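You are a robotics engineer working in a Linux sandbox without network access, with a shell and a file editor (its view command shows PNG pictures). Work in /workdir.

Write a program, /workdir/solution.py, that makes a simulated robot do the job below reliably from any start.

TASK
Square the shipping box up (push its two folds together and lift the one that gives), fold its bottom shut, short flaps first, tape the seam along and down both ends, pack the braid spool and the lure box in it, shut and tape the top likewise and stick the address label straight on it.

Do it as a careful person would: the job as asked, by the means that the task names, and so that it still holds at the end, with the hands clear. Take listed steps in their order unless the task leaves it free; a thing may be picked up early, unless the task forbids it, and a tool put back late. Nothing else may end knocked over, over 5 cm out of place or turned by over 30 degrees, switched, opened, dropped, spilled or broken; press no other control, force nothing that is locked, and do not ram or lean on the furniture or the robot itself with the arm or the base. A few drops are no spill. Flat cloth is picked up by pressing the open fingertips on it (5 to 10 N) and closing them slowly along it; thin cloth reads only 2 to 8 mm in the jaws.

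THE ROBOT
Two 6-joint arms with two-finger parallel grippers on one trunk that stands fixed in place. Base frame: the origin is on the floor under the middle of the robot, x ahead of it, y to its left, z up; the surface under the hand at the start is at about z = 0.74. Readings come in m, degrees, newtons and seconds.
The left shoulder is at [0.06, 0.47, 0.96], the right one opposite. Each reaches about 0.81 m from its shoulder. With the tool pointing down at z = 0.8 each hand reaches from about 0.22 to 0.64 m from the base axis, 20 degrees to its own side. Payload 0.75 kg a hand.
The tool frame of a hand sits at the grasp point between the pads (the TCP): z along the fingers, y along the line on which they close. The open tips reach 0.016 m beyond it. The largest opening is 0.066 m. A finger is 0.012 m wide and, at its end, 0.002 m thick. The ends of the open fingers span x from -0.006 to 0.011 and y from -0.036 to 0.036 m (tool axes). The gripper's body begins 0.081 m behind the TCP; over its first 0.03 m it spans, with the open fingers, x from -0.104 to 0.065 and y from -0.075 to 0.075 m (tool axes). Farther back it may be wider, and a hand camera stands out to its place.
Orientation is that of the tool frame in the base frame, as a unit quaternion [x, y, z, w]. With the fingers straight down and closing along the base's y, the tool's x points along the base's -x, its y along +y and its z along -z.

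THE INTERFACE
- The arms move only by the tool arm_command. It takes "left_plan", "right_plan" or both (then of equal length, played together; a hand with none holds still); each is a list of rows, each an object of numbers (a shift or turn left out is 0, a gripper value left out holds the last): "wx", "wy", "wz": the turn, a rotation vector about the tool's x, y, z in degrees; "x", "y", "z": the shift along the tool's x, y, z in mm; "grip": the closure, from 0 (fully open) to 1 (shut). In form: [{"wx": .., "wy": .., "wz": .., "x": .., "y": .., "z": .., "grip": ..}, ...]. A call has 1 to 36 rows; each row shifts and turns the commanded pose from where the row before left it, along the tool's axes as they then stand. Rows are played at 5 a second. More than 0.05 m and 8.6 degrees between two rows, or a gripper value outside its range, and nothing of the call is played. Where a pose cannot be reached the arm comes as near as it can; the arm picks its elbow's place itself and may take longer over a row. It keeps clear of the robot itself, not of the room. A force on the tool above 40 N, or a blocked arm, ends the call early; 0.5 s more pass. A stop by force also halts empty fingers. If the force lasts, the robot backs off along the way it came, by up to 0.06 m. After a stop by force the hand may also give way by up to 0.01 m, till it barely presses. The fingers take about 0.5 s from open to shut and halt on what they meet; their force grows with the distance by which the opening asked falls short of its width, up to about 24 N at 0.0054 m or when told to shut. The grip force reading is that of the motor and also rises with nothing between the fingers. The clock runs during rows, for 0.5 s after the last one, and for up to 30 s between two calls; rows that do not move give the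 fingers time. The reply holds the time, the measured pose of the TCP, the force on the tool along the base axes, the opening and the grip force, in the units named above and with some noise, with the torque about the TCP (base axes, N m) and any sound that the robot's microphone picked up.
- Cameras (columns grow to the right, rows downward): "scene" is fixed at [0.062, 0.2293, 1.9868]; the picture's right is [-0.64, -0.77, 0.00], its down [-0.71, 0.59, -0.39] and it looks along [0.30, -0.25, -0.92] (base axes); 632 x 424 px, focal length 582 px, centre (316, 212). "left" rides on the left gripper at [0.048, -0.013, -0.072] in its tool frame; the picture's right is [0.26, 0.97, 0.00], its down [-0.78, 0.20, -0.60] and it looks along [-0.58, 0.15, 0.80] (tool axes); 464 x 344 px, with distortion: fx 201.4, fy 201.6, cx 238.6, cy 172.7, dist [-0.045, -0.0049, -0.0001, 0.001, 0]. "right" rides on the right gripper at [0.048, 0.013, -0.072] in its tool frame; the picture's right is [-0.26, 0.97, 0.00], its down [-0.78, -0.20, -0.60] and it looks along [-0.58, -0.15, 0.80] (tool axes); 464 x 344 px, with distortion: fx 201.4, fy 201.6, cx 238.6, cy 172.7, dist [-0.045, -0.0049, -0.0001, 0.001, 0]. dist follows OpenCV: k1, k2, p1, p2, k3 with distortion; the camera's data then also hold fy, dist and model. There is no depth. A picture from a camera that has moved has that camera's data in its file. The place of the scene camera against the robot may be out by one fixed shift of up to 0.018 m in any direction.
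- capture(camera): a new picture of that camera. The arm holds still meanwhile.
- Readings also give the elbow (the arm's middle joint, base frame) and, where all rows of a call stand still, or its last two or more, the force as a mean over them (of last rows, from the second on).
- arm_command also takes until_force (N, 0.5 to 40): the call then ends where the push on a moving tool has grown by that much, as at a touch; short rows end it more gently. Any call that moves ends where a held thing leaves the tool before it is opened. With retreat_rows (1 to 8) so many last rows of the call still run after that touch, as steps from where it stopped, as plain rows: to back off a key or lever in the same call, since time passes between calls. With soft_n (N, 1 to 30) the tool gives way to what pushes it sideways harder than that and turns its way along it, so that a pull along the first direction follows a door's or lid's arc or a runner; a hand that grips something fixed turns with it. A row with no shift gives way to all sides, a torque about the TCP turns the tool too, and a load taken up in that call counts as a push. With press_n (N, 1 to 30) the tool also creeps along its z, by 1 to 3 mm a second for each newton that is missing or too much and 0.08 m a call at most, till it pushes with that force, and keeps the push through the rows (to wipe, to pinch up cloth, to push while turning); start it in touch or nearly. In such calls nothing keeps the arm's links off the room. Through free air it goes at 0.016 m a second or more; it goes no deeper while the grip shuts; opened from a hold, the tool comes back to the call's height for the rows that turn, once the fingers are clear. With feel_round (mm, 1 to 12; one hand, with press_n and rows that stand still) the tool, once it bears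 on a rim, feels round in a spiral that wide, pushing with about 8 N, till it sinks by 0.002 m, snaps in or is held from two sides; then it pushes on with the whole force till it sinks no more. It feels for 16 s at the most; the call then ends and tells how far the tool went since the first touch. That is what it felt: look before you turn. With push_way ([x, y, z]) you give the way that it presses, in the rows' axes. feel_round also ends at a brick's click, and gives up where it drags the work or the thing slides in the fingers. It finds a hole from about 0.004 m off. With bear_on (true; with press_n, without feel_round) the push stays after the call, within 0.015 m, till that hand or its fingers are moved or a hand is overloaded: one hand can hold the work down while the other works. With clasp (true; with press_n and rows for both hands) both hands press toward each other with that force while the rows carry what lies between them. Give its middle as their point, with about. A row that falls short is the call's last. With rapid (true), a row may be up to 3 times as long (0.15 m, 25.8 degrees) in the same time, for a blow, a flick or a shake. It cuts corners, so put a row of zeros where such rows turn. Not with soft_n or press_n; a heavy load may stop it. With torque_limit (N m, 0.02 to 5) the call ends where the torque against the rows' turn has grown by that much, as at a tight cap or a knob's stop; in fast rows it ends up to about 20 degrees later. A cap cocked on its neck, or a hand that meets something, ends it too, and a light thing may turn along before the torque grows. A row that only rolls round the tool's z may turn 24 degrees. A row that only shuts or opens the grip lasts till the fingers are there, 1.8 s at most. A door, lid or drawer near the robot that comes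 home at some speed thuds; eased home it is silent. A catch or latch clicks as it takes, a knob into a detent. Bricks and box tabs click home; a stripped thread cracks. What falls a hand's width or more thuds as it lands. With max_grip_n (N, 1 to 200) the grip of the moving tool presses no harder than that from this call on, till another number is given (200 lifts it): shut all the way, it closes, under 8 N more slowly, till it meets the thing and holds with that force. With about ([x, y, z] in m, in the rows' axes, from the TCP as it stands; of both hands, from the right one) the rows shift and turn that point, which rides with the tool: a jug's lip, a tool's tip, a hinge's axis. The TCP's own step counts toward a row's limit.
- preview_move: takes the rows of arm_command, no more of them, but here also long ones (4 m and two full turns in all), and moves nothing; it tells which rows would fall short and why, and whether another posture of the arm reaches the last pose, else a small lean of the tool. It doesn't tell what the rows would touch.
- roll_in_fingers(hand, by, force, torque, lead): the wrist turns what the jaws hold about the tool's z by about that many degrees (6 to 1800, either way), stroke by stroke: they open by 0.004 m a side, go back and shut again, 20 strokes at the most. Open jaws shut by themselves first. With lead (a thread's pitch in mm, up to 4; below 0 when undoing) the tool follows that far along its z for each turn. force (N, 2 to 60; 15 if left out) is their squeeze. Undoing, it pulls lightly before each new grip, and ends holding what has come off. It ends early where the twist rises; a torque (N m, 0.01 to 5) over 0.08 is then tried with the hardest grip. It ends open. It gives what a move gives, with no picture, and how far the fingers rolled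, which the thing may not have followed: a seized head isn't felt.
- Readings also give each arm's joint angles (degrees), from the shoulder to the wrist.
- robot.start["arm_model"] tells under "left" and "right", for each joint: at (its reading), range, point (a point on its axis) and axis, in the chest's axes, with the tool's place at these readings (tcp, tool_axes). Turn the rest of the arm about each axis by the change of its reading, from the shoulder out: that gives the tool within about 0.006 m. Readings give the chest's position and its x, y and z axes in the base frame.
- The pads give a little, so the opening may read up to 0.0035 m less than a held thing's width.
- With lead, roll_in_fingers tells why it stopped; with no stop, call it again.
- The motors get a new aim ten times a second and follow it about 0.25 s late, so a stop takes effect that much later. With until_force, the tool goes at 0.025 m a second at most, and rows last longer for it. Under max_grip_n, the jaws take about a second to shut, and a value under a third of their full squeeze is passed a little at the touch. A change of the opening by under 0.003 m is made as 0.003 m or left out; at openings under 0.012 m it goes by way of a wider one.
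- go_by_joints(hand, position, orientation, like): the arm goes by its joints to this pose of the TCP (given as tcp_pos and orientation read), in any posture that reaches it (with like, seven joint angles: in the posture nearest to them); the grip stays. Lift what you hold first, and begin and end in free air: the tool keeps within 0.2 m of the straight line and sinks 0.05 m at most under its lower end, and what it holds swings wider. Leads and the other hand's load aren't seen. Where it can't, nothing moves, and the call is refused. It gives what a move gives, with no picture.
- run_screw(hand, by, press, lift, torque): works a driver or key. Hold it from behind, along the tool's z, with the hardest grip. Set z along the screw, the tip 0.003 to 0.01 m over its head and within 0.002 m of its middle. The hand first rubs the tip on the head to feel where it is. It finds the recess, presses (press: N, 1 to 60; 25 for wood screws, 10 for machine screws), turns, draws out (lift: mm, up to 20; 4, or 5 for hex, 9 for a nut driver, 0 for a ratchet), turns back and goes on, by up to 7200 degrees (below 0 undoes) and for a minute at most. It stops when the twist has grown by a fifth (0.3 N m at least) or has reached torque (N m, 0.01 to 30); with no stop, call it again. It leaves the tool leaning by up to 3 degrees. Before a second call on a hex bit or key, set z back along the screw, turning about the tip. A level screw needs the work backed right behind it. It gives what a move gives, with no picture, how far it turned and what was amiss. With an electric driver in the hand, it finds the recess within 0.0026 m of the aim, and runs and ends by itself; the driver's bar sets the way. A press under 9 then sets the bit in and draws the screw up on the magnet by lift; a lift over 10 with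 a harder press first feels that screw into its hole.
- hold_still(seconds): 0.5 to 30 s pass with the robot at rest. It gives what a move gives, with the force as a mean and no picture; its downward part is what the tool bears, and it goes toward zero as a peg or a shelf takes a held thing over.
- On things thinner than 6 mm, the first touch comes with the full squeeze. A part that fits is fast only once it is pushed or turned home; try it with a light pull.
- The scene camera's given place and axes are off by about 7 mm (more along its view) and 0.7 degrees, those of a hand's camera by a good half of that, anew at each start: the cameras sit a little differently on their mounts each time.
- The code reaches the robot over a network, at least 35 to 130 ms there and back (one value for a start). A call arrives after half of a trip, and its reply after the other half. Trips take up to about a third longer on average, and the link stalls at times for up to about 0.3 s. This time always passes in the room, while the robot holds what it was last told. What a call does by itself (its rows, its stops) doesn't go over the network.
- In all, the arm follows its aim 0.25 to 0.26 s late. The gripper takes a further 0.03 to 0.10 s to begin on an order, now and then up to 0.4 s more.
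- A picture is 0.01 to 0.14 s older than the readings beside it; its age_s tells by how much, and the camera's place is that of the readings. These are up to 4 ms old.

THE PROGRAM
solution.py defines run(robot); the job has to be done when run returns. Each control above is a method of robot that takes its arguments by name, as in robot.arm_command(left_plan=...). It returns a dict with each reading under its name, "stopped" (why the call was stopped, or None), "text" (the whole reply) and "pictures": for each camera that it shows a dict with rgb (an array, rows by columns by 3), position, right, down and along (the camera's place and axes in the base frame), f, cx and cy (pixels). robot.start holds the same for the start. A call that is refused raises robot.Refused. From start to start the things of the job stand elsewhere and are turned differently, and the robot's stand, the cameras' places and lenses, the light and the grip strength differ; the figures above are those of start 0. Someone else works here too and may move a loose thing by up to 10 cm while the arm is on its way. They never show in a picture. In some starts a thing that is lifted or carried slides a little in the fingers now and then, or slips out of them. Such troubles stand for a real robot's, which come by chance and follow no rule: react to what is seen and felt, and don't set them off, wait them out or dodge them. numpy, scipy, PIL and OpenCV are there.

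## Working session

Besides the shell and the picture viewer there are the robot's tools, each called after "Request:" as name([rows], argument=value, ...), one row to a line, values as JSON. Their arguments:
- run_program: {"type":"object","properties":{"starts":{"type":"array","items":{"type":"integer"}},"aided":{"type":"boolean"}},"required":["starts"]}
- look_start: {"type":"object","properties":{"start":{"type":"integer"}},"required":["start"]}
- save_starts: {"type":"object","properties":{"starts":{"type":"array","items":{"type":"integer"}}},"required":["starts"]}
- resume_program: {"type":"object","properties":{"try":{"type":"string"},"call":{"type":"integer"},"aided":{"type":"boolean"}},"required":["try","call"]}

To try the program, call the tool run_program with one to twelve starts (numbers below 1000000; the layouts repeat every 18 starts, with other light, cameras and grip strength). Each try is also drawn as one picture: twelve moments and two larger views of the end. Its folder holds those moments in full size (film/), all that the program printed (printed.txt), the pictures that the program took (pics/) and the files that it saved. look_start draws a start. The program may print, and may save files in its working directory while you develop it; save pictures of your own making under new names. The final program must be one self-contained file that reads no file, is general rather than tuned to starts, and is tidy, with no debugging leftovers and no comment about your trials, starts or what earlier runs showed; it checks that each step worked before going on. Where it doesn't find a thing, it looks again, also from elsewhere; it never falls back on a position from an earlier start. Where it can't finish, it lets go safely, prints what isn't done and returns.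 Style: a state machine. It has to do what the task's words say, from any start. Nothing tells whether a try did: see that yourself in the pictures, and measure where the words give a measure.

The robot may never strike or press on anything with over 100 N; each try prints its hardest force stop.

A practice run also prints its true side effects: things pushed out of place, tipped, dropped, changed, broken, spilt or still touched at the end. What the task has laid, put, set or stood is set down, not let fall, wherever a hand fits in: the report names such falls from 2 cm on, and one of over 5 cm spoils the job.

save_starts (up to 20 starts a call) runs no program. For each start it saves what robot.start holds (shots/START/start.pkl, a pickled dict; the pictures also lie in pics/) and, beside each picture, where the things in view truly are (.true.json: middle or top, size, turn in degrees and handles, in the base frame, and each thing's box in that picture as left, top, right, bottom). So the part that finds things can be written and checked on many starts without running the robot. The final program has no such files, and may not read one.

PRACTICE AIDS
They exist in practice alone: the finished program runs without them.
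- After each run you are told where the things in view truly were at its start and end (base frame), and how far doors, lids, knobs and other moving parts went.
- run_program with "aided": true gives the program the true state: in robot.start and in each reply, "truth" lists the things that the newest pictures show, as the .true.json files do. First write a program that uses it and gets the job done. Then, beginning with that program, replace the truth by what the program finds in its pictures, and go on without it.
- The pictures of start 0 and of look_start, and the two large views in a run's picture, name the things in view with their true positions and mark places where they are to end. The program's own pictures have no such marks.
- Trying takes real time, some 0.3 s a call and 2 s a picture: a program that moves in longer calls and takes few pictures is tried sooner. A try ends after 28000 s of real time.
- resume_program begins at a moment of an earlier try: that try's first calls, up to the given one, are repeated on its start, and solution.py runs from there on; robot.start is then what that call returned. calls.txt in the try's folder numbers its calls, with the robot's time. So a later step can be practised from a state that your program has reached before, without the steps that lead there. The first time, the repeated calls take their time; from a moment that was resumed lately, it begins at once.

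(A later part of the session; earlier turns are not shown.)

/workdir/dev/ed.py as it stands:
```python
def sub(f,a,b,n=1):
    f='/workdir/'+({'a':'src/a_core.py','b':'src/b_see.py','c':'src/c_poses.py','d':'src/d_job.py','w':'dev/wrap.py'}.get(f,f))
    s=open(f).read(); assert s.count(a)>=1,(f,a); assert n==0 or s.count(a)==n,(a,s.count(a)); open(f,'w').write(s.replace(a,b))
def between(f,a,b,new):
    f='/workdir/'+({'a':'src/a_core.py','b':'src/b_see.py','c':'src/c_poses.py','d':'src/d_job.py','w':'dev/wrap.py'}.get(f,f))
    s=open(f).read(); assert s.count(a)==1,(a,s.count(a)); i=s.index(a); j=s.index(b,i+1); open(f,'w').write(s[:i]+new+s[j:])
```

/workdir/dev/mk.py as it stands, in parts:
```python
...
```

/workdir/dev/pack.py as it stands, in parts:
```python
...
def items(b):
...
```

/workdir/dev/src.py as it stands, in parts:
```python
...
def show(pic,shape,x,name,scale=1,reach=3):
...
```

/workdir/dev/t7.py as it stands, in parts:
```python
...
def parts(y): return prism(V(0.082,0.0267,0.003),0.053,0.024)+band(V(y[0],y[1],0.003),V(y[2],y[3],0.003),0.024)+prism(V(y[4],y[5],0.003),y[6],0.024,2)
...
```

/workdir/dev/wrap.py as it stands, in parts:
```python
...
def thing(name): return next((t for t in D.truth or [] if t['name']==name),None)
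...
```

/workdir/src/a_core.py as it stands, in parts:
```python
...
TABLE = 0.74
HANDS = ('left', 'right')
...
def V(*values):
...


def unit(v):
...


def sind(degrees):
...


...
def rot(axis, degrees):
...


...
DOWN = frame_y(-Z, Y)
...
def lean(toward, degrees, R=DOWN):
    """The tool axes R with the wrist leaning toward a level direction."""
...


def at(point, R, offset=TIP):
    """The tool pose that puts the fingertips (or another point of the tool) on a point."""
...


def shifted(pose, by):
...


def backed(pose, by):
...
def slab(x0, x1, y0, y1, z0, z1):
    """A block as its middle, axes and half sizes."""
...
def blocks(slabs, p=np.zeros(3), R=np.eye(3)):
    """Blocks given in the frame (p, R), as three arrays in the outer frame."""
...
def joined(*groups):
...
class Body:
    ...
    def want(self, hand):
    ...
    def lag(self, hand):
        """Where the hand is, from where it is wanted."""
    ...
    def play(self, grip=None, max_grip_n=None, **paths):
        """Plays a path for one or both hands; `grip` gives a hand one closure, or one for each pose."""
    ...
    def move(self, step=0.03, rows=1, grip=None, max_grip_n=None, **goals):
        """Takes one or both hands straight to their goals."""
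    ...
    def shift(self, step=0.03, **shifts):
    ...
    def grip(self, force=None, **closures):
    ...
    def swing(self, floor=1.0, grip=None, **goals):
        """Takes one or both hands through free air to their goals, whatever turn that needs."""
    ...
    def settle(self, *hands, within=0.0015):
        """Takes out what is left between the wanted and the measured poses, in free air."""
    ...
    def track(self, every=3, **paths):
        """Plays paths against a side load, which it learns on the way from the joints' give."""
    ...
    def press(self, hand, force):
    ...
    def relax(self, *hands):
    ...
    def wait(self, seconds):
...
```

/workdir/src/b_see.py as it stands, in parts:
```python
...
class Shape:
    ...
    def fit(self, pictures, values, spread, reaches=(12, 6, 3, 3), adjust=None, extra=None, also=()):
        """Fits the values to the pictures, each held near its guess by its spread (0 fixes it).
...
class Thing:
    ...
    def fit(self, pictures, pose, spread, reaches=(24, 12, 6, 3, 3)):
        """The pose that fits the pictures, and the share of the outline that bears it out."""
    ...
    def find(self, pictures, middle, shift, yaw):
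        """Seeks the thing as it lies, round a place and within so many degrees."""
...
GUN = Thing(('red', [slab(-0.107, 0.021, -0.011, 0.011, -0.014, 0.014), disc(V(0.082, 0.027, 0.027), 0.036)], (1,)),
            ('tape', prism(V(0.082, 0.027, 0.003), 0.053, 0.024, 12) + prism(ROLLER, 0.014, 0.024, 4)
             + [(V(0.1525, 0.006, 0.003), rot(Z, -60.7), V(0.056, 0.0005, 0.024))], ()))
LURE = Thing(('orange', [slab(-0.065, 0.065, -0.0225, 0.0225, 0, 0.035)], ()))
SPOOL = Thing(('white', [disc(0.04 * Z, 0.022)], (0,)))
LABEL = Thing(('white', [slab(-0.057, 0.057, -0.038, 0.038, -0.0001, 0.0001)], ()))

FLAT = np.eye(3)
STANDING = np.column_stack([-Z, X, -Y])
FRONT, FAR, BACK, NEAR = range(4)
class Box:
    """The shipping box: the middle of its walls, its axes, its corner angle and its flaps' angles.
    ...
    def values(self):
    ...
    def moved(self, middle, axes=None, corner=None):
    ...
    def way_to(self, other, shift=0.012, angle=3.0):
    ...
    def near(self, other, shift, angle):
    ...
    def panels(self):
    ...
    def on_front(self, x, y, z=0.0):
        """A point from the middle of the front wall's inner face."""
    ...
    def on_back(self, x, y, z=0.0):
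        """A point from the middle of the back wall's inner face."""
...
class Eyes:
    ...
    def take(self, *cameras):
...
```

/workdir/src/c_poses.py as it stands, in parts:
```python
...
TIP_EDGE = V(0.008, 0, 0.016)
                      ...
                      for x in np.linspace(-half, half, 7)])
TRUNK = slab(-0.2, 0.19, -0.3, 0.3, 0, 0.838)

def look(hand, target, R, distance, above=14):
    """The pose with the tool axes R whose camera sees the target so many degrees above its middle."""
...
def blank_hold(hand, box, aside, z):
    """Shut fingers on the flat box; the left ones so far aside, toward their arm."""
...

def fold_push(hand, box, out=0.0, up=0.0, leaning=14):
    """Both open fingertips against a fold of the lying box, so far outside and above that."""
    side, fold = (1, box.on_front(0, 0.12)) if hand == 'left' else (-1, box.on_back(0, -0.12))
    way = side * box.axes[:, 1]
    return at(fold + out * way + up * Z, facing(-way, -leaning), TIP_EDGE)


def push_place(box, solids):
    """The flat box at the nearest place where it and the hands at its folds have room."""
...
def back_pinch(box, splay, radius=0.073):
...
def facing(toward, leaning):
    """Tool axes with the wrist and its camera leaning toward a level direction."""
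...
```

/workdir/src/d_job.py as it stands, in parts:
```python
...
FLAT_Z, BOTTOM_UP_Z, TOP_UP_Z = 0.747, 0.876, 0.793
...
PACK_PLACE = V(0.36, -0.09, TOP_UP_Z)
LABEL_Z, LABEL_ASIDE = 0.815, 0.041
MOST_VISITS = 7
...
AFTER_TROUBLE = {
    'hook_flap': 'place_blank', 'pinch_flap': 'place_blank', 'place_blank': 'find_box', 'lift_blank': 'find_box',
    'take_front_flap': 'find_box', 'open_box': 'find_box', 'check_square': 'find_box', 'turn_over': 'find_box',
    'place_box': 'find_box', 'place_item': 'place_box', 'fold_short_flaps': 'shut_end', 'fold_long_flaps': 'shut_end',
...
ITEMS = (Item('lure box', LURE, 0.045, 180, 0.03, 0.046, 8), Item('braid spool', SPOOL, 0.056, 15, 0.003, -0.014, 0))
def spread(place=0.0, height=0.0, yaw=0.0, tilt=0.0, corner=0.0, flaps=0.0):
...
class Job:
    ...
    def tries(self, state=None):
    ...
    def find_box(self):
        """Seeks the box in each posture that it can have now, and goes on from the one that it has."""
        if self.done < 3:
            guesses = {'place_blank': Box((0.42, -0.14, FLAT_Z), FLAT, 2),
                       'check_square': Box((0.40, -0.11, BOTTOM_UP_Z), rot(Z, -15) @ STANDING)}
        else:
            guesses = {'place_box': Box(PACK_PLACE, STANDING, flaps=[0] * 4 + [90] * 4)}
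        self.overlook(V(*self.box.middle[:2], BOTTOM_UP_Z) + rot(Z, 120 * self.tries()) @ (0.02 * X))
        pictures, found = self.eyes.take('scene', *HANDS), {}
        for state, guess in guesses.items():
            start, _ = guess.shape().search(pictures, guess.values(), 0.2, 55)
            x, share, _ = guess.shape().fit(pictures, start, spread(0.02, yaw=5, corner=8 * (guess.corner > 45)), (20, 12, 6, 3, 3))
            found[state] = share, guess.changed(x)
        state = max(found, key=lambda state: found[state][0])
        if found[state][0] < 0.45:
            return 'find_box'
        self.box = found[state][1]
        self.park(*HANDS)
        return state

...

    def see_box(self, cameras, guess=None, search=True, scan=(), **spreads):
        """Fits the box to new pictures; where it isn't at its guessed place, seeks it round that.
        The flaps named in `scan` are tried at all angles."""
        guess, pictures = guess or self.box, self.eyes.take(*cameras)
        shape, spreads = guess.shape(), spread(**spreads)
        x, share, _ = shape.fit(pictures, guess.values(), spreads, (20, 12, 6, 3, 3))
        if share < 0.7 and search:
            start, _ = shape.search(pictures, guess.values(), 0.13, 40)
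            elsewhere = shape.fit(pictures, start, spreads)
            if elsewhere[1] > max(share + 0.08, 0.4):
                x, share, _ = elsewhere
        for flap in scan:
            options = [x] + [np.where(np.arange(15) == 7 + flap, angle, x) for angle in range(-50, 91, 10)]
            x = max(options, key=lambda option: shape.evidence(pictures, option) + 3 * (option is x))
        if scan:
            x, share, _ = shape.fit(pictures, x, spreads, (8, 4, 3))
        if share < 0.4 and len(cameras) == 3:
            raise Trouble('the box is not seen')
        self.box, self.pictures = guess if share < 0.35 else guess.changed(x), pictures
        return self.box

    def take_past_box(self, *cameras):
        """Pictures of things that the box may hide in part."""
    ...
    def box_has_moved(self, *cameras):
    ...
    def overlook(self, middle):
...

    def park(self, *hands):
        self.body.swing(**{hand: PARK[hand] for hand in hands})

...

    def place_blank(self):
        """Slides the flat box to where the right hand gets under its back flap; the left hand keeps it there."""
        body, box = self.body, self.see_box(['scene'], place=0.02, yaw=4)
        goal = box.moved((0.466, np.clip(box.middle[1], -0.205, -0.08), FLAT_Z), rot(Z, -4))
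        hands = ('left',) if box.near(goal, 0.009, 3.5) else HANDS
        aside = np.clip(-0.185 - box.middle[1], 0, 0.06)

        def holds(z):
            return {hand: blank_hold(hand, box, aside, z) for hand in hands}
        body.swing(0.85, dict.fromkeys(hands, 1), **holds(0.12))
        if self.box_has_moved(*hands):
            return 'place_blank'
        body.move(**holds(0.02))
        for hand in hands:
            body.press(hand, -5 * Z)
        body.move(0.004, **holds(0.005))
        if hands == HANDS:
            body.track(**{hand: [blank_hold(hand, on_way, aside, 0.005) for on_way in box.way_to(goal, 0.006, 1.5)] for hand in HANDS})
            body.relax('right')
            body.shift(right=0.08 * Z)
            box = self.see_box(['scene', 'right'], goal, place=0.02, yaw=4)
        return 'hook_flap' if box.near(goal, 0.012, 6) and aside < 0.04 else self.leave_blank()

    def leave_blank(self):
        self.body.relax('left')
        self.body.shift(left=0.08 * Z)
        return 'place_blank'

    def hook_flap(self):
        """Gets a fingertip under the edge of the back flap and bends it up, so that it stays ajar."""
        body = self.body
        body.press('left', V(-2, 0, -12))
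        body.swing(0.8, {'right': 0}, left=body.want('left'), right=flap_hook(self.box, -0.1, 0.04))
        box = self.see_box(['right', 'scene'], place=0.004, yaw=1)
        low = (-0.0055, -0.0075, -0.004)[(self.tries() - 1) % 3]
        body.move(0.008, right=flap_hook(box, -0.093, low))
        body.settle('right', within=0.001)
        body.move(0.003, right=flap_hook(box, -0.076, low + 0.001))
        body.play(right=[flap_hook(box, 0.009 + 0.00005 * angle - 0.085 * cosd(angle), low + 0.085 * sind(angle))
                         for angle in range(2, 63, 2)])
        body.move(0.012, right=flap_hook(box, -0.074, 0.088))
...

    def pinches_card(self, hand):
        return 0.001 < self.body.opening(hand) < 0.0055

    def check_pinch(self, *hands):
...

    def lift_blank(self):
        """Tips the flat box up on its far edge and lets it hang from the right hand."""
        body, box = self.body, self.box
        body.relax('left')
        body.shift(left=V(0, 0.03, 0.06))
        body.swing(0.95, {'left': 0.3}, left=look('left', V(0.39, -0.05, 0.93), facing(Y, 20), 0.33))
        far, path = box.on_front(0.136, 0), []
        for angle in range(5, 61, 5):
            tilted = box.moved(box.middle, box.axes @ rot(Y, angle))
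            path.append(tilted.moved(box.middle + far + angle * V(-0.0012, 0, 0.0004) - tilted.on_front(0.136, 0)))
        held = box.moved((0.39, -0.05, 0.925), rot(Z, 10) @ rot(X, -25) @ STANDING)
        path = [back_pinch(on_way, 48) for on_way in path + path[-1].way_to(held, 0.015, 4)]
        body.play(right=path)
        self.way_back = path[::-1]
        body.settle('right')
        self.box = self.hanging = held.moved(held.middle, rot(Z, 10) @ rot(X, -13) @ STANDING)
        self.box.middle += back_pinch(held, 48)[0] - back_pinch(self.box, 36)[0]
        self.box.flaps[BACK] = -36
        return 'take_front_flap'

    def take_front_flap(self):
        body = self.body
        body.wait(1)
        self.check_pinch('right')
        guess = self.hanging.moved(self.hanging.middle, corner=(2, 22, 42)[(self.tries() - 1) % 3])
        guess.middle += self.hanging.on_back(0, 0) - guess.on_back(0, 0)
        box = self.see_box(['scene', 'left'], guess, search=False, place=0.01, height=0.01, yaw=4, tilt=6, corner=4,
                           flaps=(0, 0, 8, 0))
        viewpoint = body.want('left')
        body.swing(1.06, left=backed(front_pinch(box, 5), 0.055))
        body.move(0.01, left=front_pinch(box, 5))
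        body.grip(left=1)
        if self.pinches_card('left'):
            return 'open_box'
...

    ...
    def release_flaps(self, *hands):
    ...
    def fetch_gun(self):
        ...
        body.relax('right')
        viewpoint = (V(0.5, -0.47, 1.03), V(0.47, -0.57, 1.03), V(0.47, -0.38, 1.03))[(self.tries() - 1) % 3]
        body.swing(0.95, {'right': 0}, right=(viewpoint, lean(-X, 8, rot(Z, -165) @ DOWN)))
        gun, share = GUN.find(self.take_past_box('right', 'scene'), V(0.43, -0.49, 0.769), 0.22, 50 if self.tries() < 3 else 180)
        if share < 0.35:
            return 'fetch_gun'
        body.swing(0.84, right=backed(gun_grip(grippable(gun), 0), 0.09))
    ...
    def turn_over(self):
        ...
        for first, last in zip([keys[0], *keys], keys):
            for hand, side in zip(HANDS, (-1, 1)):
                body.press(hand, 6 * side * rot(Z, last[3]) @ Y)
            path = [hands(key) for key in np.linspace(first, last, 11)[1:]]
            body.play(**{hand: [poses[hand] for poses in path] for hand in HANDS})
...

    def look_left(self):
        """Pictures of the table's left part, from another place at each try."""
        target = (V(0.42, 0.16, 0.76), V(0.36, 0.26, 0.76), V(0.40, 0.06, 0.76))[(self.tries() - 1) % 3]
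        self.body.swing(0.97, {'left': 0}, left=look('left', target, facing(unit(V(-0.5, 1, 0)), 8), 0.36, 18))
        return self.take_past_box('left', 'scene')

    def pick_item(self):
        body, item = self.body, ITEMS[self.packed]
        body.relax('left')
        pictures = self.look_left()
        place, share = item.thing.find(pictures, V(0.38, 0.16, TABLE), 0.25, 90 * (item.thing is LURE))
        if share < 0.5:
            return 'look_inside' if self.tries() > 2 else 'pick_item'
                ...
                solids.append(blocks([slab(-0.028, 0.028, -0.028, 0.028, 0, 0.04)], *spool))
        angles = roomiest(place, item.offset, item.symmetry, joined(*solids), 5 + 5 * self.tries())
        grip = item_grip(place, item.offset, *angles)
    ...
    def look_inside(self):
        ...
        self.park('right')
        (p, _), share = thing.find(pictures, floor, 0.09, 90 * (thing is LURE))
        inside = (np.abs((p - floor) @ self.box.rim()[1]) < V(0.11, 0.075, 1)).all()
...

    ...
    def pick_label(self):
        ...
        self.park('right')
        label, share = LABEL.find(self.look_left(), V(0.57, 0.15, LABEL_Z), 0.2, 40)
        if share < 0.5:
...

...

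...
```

```bash
cd /workdir && python3 - <<'E'
import sys; sys.path.insert(0,'dev')
from ed import *
sub('b','''FLAT = np.eye(3)
''','''# Each thing is sought round a place, within a distance and a turn, and hands keep clear of its bulk.
REGION = {GUN: (V(0.43, -0.49, 0.769), 0.22, 50), LURE: (V(0.38, 0.16, TABLE), 0.25, 90),
          SPOOL: (V(0.38, 0.16, TABLE), 0.25, 0), LABEL: (V(0.57, 0.15, 0.815), 0.2, 40)}
BULK = {GUN: [block for _, slabs, _ in GUN.parts for block in slabs], LURE: LURE.parts[0][1],
        SPOOL: [slab(-0.028, 0.028, -0.028, 0.028, 0, 0.04)],
        LABEL: [slab(-0.057, 0, -0.038, 0.038, -0.03, 0), slab(-0.034, 0.085, -0.06, 0.06, -0.075, 0)]}


def obstacles(pictures, *things):
    """Groups of blocks round those of the things that the pictures show."""
    found = {thing: thing.find(pictures, *REGION[thing]) for thing in things}
    return [blocks(BULK[thing], *pose) for thing, (pose, share) in found.items() if share > 0.4]


FLAT = np.eye(3)
''')
sub('c','TRUNK = slab(-0.2, 0.19, -0.3, 0.3, 0, 0.838)','TRUNK = blocks([slab(-0.2, 0.19, -0.3, 0.3, 0, 0.838)])')
sub('d','LABEL_Z, LABEL_ASIDE = 0.815, 0.041','LABEL_ASIDE = 0.041')
between('d',"        place, share = item.thing.find(pictures, V(0.38","        angles = roomiest",'''        place, share = item.thing.find(pictures, *REGION[item.thing])
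        if share < 0.5:
            return 'look_inside' if self.tries() > 2 else 'pick_item'
        solids = [self.box.panels(), TRUNK] + obstacles(pictures, LABEL, *(later.thing for later in ITEMS[self.packed + 1:]))
''')
sub('d','LABEL.find(self.look_left(), V(0.57, 0.15, LABEL_Z), 0.2, 40)','LABEL.find(self.look_left(), *REGION[LABEL])')
sub('d','thing.find(pictures, floor, 0.09, 90 * (thing is LURE))','thing.find(pictures, floor, 0.09, REGION[thing][2])')
between('d',"        viewpoint = (V(0.5, -0.47, 1.03)","        if share < 0.35:\n            return 'fetch_gun'",'''        middle, shift, yaw = REGION[GUN]
        gun, share = GUN.find(self.look_right(), middle, shift, yaw if self.tries() < 3 else 180)
''')
between('d','    def look_left(self):','    def pick_item(self):','')
sub('d','''    def park(self, *hands):''','''    def look_left(self):
        """Pictures of the table's left part, from another place at each try."""
        target = (V(0.42, 0.16, 0.76), V(0.36, 0.26, 0.76), V(0.40, 0.06, 0.76))[(self.tries() - 1) % 3]
        self.body.swing(0.97, {'left': 0}, left=look('left', target, facing(unit(V(-0.5, 1, 0)), 8), 0.36, 18))
        return self.take_past_box('left', 'scene')

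    def look_right(self):
        viewpoint = (V(0.5, -0.47, 1.03), V(0.47, -0.57, 1.03), V(0.47, -0.38, 1.03))[(self.tries() - 1) % 3]
        self.body.swing(0.95, {'right': 0}, right=(viewpoint, lean(-X, 8, rot(Z, -165) @ DOWN)))
        return self.take_past_box('right', 'scene')

    def park(self, *hands):''')
between('d','    def see_box(self, cameras','        if share < 0.7 and search:','''    def see_box(self, cameras, *guesses, search=True, scan=(), **spreads):
        """Fits the box to new pictures; where it isn't as any guess has it, seeks it round the best one.
        The flaps named in `scan` are tried at all angles."""
        pictures, spreads = self.eyes.take(*cameras), spread(**spreads)
        fits = {guess: guess.shape().fit(pictures, guess.values(), spreads, (20, 12, 6, 3, 3))
                for guess in guesses or [self.box]}
        guess, (x, share, _) = max(fits.items(), key=lambda pair: pair[1][1])
        shape = guess.shape()
''')
between('d','    def place_blank(self):','    def pinches_card(','''    def place_blank(self):
        """Slides the flat box to where the hands have room at both its folds."""
        body = self.body
        solids = obstacles(self.look_left(), LURE, SPOOL, LABEL) + obstacles(self.look_right(), GUN)
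        box = self.see_box(['scene', *HANDS], place=0.02, yaw=4)
        goal = push_place(box, joined(TRUNK, *solids))
        if box.near(goal, 0.007, 3):
            return 'push_folds'
        aside = np.clip(-0.185 - min(box.middle[1], goal.middle[1]), 0, 0.06)

        def holds(z):
            return {hand: blank_hold(hand, box, aside, z) for hand in HANDS}
        body.swing(0.85, dict.fromkeys(HANDS, 1), **holds(0.12))
        if self.box_has_moved(*HANDS):
            return 'place_blank'
        body.move(**holds(0.02))
        for hand in HANDS:
            body.press(hand, -5 * Z)
        body.move(0.004, **holds(0.005))
        way = box.way_to(goal, 0.006, 1.5) + [goal] * 3
        body.track(**{hand: [blank_hold(hand, on_way, aside, 0.005) for on_way in way] for hand in HANDS})
        body.relax(*HANDS)
        body.shift(0.015, **dict.fromkeys(HANDS, 0.1 * Z))
        return 'push_folds' if self.see_box(['scene', *HANDS], goal, place=0.02, yaw=4).near(goal, 0.012, 6) else 'place_blank'

    def push_folds(self):
        """Sets the fingertips on the table beside both folds, and pushes those together."""
        body = self.body

        def hands(z):
            return {hand: fold_push(hand, self.box, 0.006, z) for hand in HANDS}
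        body.swing(0.85, dict.fromkeys(HANDS, 0), **hands(0.85))
        if self.box_has_moved(*HANDS):
            return 'place_blank'
        body.move(**hands(0.81))
        body.settle(*HANDS)
        body.move(0.01, **hands(TABLE + 0.015))
        if max(body.lag(hand)[2] for hand in HANDS) > 0.008:
            body.move(**hands(0.85))
            return 'place_blank'
        body.move(0.003, **hands(TABLE - 0.001))
        return 'lift_fold'

    def squeeze(self, force, across):
        self.body.press('left', -force * across)
        self.body.press('right', force * across)

    def lift_fold(self):
        """Lifts the right fold under the push. Where it gives, the box opens, and is held so for a while."""
        body, box = self.body, self.box
        across = box.axes[:, 1]
        below = (0.004, 0.002, 0.006)[(self.tries() - 1) % 3] - body.lag('right')[2]

        def hands(corner, out=0.0):
            opened = box.opened(corner)
            z = opened.on_back(0, 0)[2] - below - 0.008 * sind(corner - 2)
            return {'left': fold_push('left', box, out), 'right': fold_push('right', opened, out, z, 14 - 0.25 * corner)}

        def apart():
            left, right = (p + R @ TIP_EDGE for p, R in map(body.pose, HANDS))
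            return np.linalg.norm(left - right)
        body.move(0.002, **hands(box.corner, 0.005))
        body.settle('right', within=0.0008)
        for more, force in ((0, 4), (0, 7 + self.tries()), (3, 7 + self.tries()), (7, 4), (12, 2), (24, 1)):
            self.squeeze(force, across)
            body.move(rows=6, **hands(box.corner + more))
            if not more:
                shut = apart()
        corners = np.linspace(box.corner + 24, box.corner + 1, 12)
        if apart() < shut - 0.004:
            corners = np.r_[np.linspace(corners[0], 66, 14), [66] * 50, np.linspace(66, 50, 8)]
        body.play(**{hand: [hands(corner)[hand] for corner in corners] for hand in HANDS})
        body.relax(*HANDS)
        body.move(rows=8, **hands(max(corners[-1] - 20, box.corner), 0.006))
        body.move(0.015, **{hand: fold_push(hand, box, 0.006, 0.88) for hand in HANDS})
        return 'check_open'

    def check_open(self):
        self.overlook(self.box.middle + 0.05 * Z)
        box = self.see_box(['scene', *HANDS], *map(self.box.opened, (2, 20, 35, 50)), place=0.015, yaw=4, corner=5)
        if box.corner < 7:
            self.box = box.opened(2)
        return 'pinch_flap' if box.corner > 24 else 'push_folds'

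    def pinch_flap(self):
        """Pinches the back flap, which now stands clear of the table."""
        body, pinch = self.body, back_pinch(self.box, 35)
        low = shifted(pinch, -0.022 * Z)
        body.swing(0.93, right=backed(low, 0.05))
        body.move(0.01, right=low)
        body.move(rows=3, right=pinch)
        body.grip(right=1)
        if self.pinches_card('right'):
            return 'lift_blank'
        self.release_flaps('right')
        return 'check_open'

''')
sub('c','''def fold_push(hand, box, out=0.0, up=0.0, leaning=14):
    """Both open fingertips against a fold of the lying box, so far outside and above that."""''','''def fold_push(hand, box, out=0.0, z=TABLE, leaning=14):
    """Both open fingertips at a height, so far outside a fold of the lying box."""''')
sub('c','at(fold + out * way + up * Z,','at(V(*fold[:2], z) + out * way,')
sub('d','''            for hand, side in zip(HANDS, (-1, 1)):
                body.press(hand, 6 * side * rot(Z, last[3]) @ Y)
''','''            self.squeeze(6, rot(Z, last[3]) @ Y)
''')
between('d','    def lift_blank(self):','        viewpoint = body.want(\'left\')','''    def lift_blank(self):
        """Tips the box up on its far end and lets it hang from the right hand."""
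        body, box = self.body, self.box
        body.swing(0.95, {'left': 0.3}, left=look('left', V(0.39, -0.02, 0.95), facing(Y, 20), 0.33))
        far, path = box.on_front(0.136, 0), []
        for angle in range(5, 61, 5):
            tilted = box.moved(box.middle, box.axes @ rot(Y, angle))
            path.append(tilted.moved(box.middle + far + angle * V(-0.0016, 0, 0.0004) - tilted.on_front(0.136, 0)))
        held = box.moved((0.40, -0.10, 0.925), rot(Z, 10) @ rot(X, -12) @ STANDING)
        path = [back_pinch(on_way, 35) for on_way in path + path[-1].way_to(held, 0.015, 4)]
        body.play(right=path)
        self.way_back = path[::-1]
        body.settle('right')
        self.box = self.hanging = held.moved(held.middle, rot(Z, 10) @ STANDING)
        self.box.middle += back_pinch(held, 35)[0] - back_pinch(self.box, 23)[0]
        self.box.flaps[BACK] = -23
        return 'take_front_flap'

    def take_front_flap(self):
        body = self.body
        body.wait(1)
        self.check_pinch('right')
        box = self.see_box(['scene', 'left'], self.hanging, search=False, place=0.01, height=0.01, yaw=4, tilt=6, corner=4,
                           flaps=(0, 0, 8, 0))
''')
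sub('d',"""    'hook_flap': 'place_blank', 'pinch_flap': 'place_blank', 'place_blank': 'find_box', 'lift_blank': 'find_box',
""","""    'place_blank': 'find_box', 'push_folds': 'place_blank', 'lift_fold': 'check_open', 'check_open': 'find_box',
    'pinch_flap': 'check_open', 'lift_blank': 'find_box',
""")
sub('d',"""            guesses = {'place_blank': Box((0.42, -0.14, FLAT_Z), FLAT, 2),
""","""            flat = Box((0.42, -0.16, FLAT_Z), FLAT, 2)
            guesses = {'place_blank': flat, 'check_open': flat.opened(40),
""")
sub('d','corner=8 * (guess.corner > 45)','corner=8 * (guess.corner > 2)')
E
python3 dev/mk.py from=100:43:place_blank stop=fold_short_flaps
```

```text
100_start43 44
```

Request:
resume_program(try="100_start43", call=44, aided=true)

```text
start 43: the program ran to its end; ended at 582 s after 210 calls; force stops 0; side effects: none; picture: runs/104_start43/film.png
truly, at the start (base frame, m): braid spool middle [0.394, 0.173, 0.76], turned -99.0 degrees; shipping box inside top [0.355, -0.09, 0.828], turned -90.0 degrees; lure box middle [0.249, 0.2, 0.757], turned 90.0 degrees; address label middle [0.52, 0.14, 0.815], turned -90.0 degrees; shipping box left bottom flap middle [0.31, -0.055, 0.749], turned to 0.0 degrees (shut 90.0, open 0.0); shipping box front bottom flap middle [0.306, -0.09, 0.742], turned to 0.0 degrees (shut 90.0, open 0.0); shipping box left wall middle [0.4, -0.055, 0.749], turned to 2.0 degrees (shut 90.0, open 0.0); shipping box left top flap middle [0.49, -0.055, 0.749], turned to 0.0 degrees (shut 90.0, open 0.0); shipping box back bottom flap middle [0.306, -0.26, 0.752], turned to 0.0 degrees (shut 90.0, open 0.0); shipping box front top flap middle [0.494, -0.09, 0.742], turned to 0.0 degrees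 (shut 90.0, open 0.0); shipping box back wall middle [0.4, -0.26, 0.752], turned to 178.0 degrees (shut 90.0, open 0.0); label feeder middle [0.546, 0.14, 0.777], turned -90.0 degrees; shipping box back top flap middle [0.494, -0.26, 0.752], turned to 0.0 degrees (shut 90.0, open 0.0); black crank grip middle [0.43, 0.485, 0.766], turned -90.0 degrees; leaflet middle [0.734, -0.175, 0.873], turned -90.0 degrees
truly, at the end (base frame, m): shipping box middle [0.381, -0.14, 0.742], turned -82.0 degrees; braid spool middle [0.394, 0.173, 0.76], turned -99.0 degrees; shipping box inside top [0.337, -0.146, 0.828], turned -82.0 degrees; lure box middle [0.249, 0.2, 0.757], turned 90.0 degrees; address label middle [0.52, 0.14, 0.815], turned -90.0 degrees; black crank grip middle [0.43, 0.485, 0.766], turned -90.0 degrees; red tape gun middle [0.398, -0.548, 0.769], turned -1.0 degrees; gold cap nut middle [0.5, 0.5, 0.757], turned -90.0 degrees; shipping box back bottom flap middle [0.312, -0.321, 0.751], turned to 0.4 degrees (shut 90.0, open 0.0); parts board middle [0.505, 0.585, 0.751], turned -90.0 degrees; crank arm middle [0.573, 0.51, 0.772], turned -180.0 degrees; shipping box back wall middle [0.405, -0.308, 0.752], turned to 178.0 degrees (shut 90.0, open 0.0); shipping box back top flap middle [0.498, -0.295, 0.751], turned to 0.4 degrees (shut 90.0, open 0.0)
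truly, parts that move: shipping box left bottom flap turns from 90 (shut) to 0 (open) degrees: 0 at the start, 0 to 0.2 on the way, 0.2 at the end; shipping box front bottom flap turns from 90 (shut) to 0 (open) degrees: 0 at the start, 0 to 0.2 on the way, 0.2 at the end; shipping box left wall turns from 90 (shut) to 0 (open) degrees: 2 at the start, 2 to 10.3 on the way, 2 at the end; shipping box left top flap turns from 90 (shut) to 0 (open) degrees: 0 at the start, 0 to 0.2 on the way, 0.2 at the end; shipping box back bottom flap turns from 90 (shut) to 0 (open) degrees: 0 at the start, 0 to 0.4 on the way, 0.4 at the end; shipping box front top flap turns from 90 (shut) to 0 (open) degrees: 0 at the start, 0 to 0.3 on the way, 0.2 at the end; shipping box back wall turns from 90 (shut) to 0 (open) degrees: 178 at the start, 169.7 to 178 on the way, 178 at the end; shipping box back top flap turns from 90 (shut) to 0 (open) degrees: 0 at the start, 0 to 0.4 on the way, 0.4 at the end
Trouble in lift_fold: stopped in row 6 (right hand): the arm was blocked (hand on something outside); the commanded pose is now the measured one
Not done: square the box up, fold the bottom shut, tape the bottom, pack the box, fold the top shut, tape the top, stick the label on
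```

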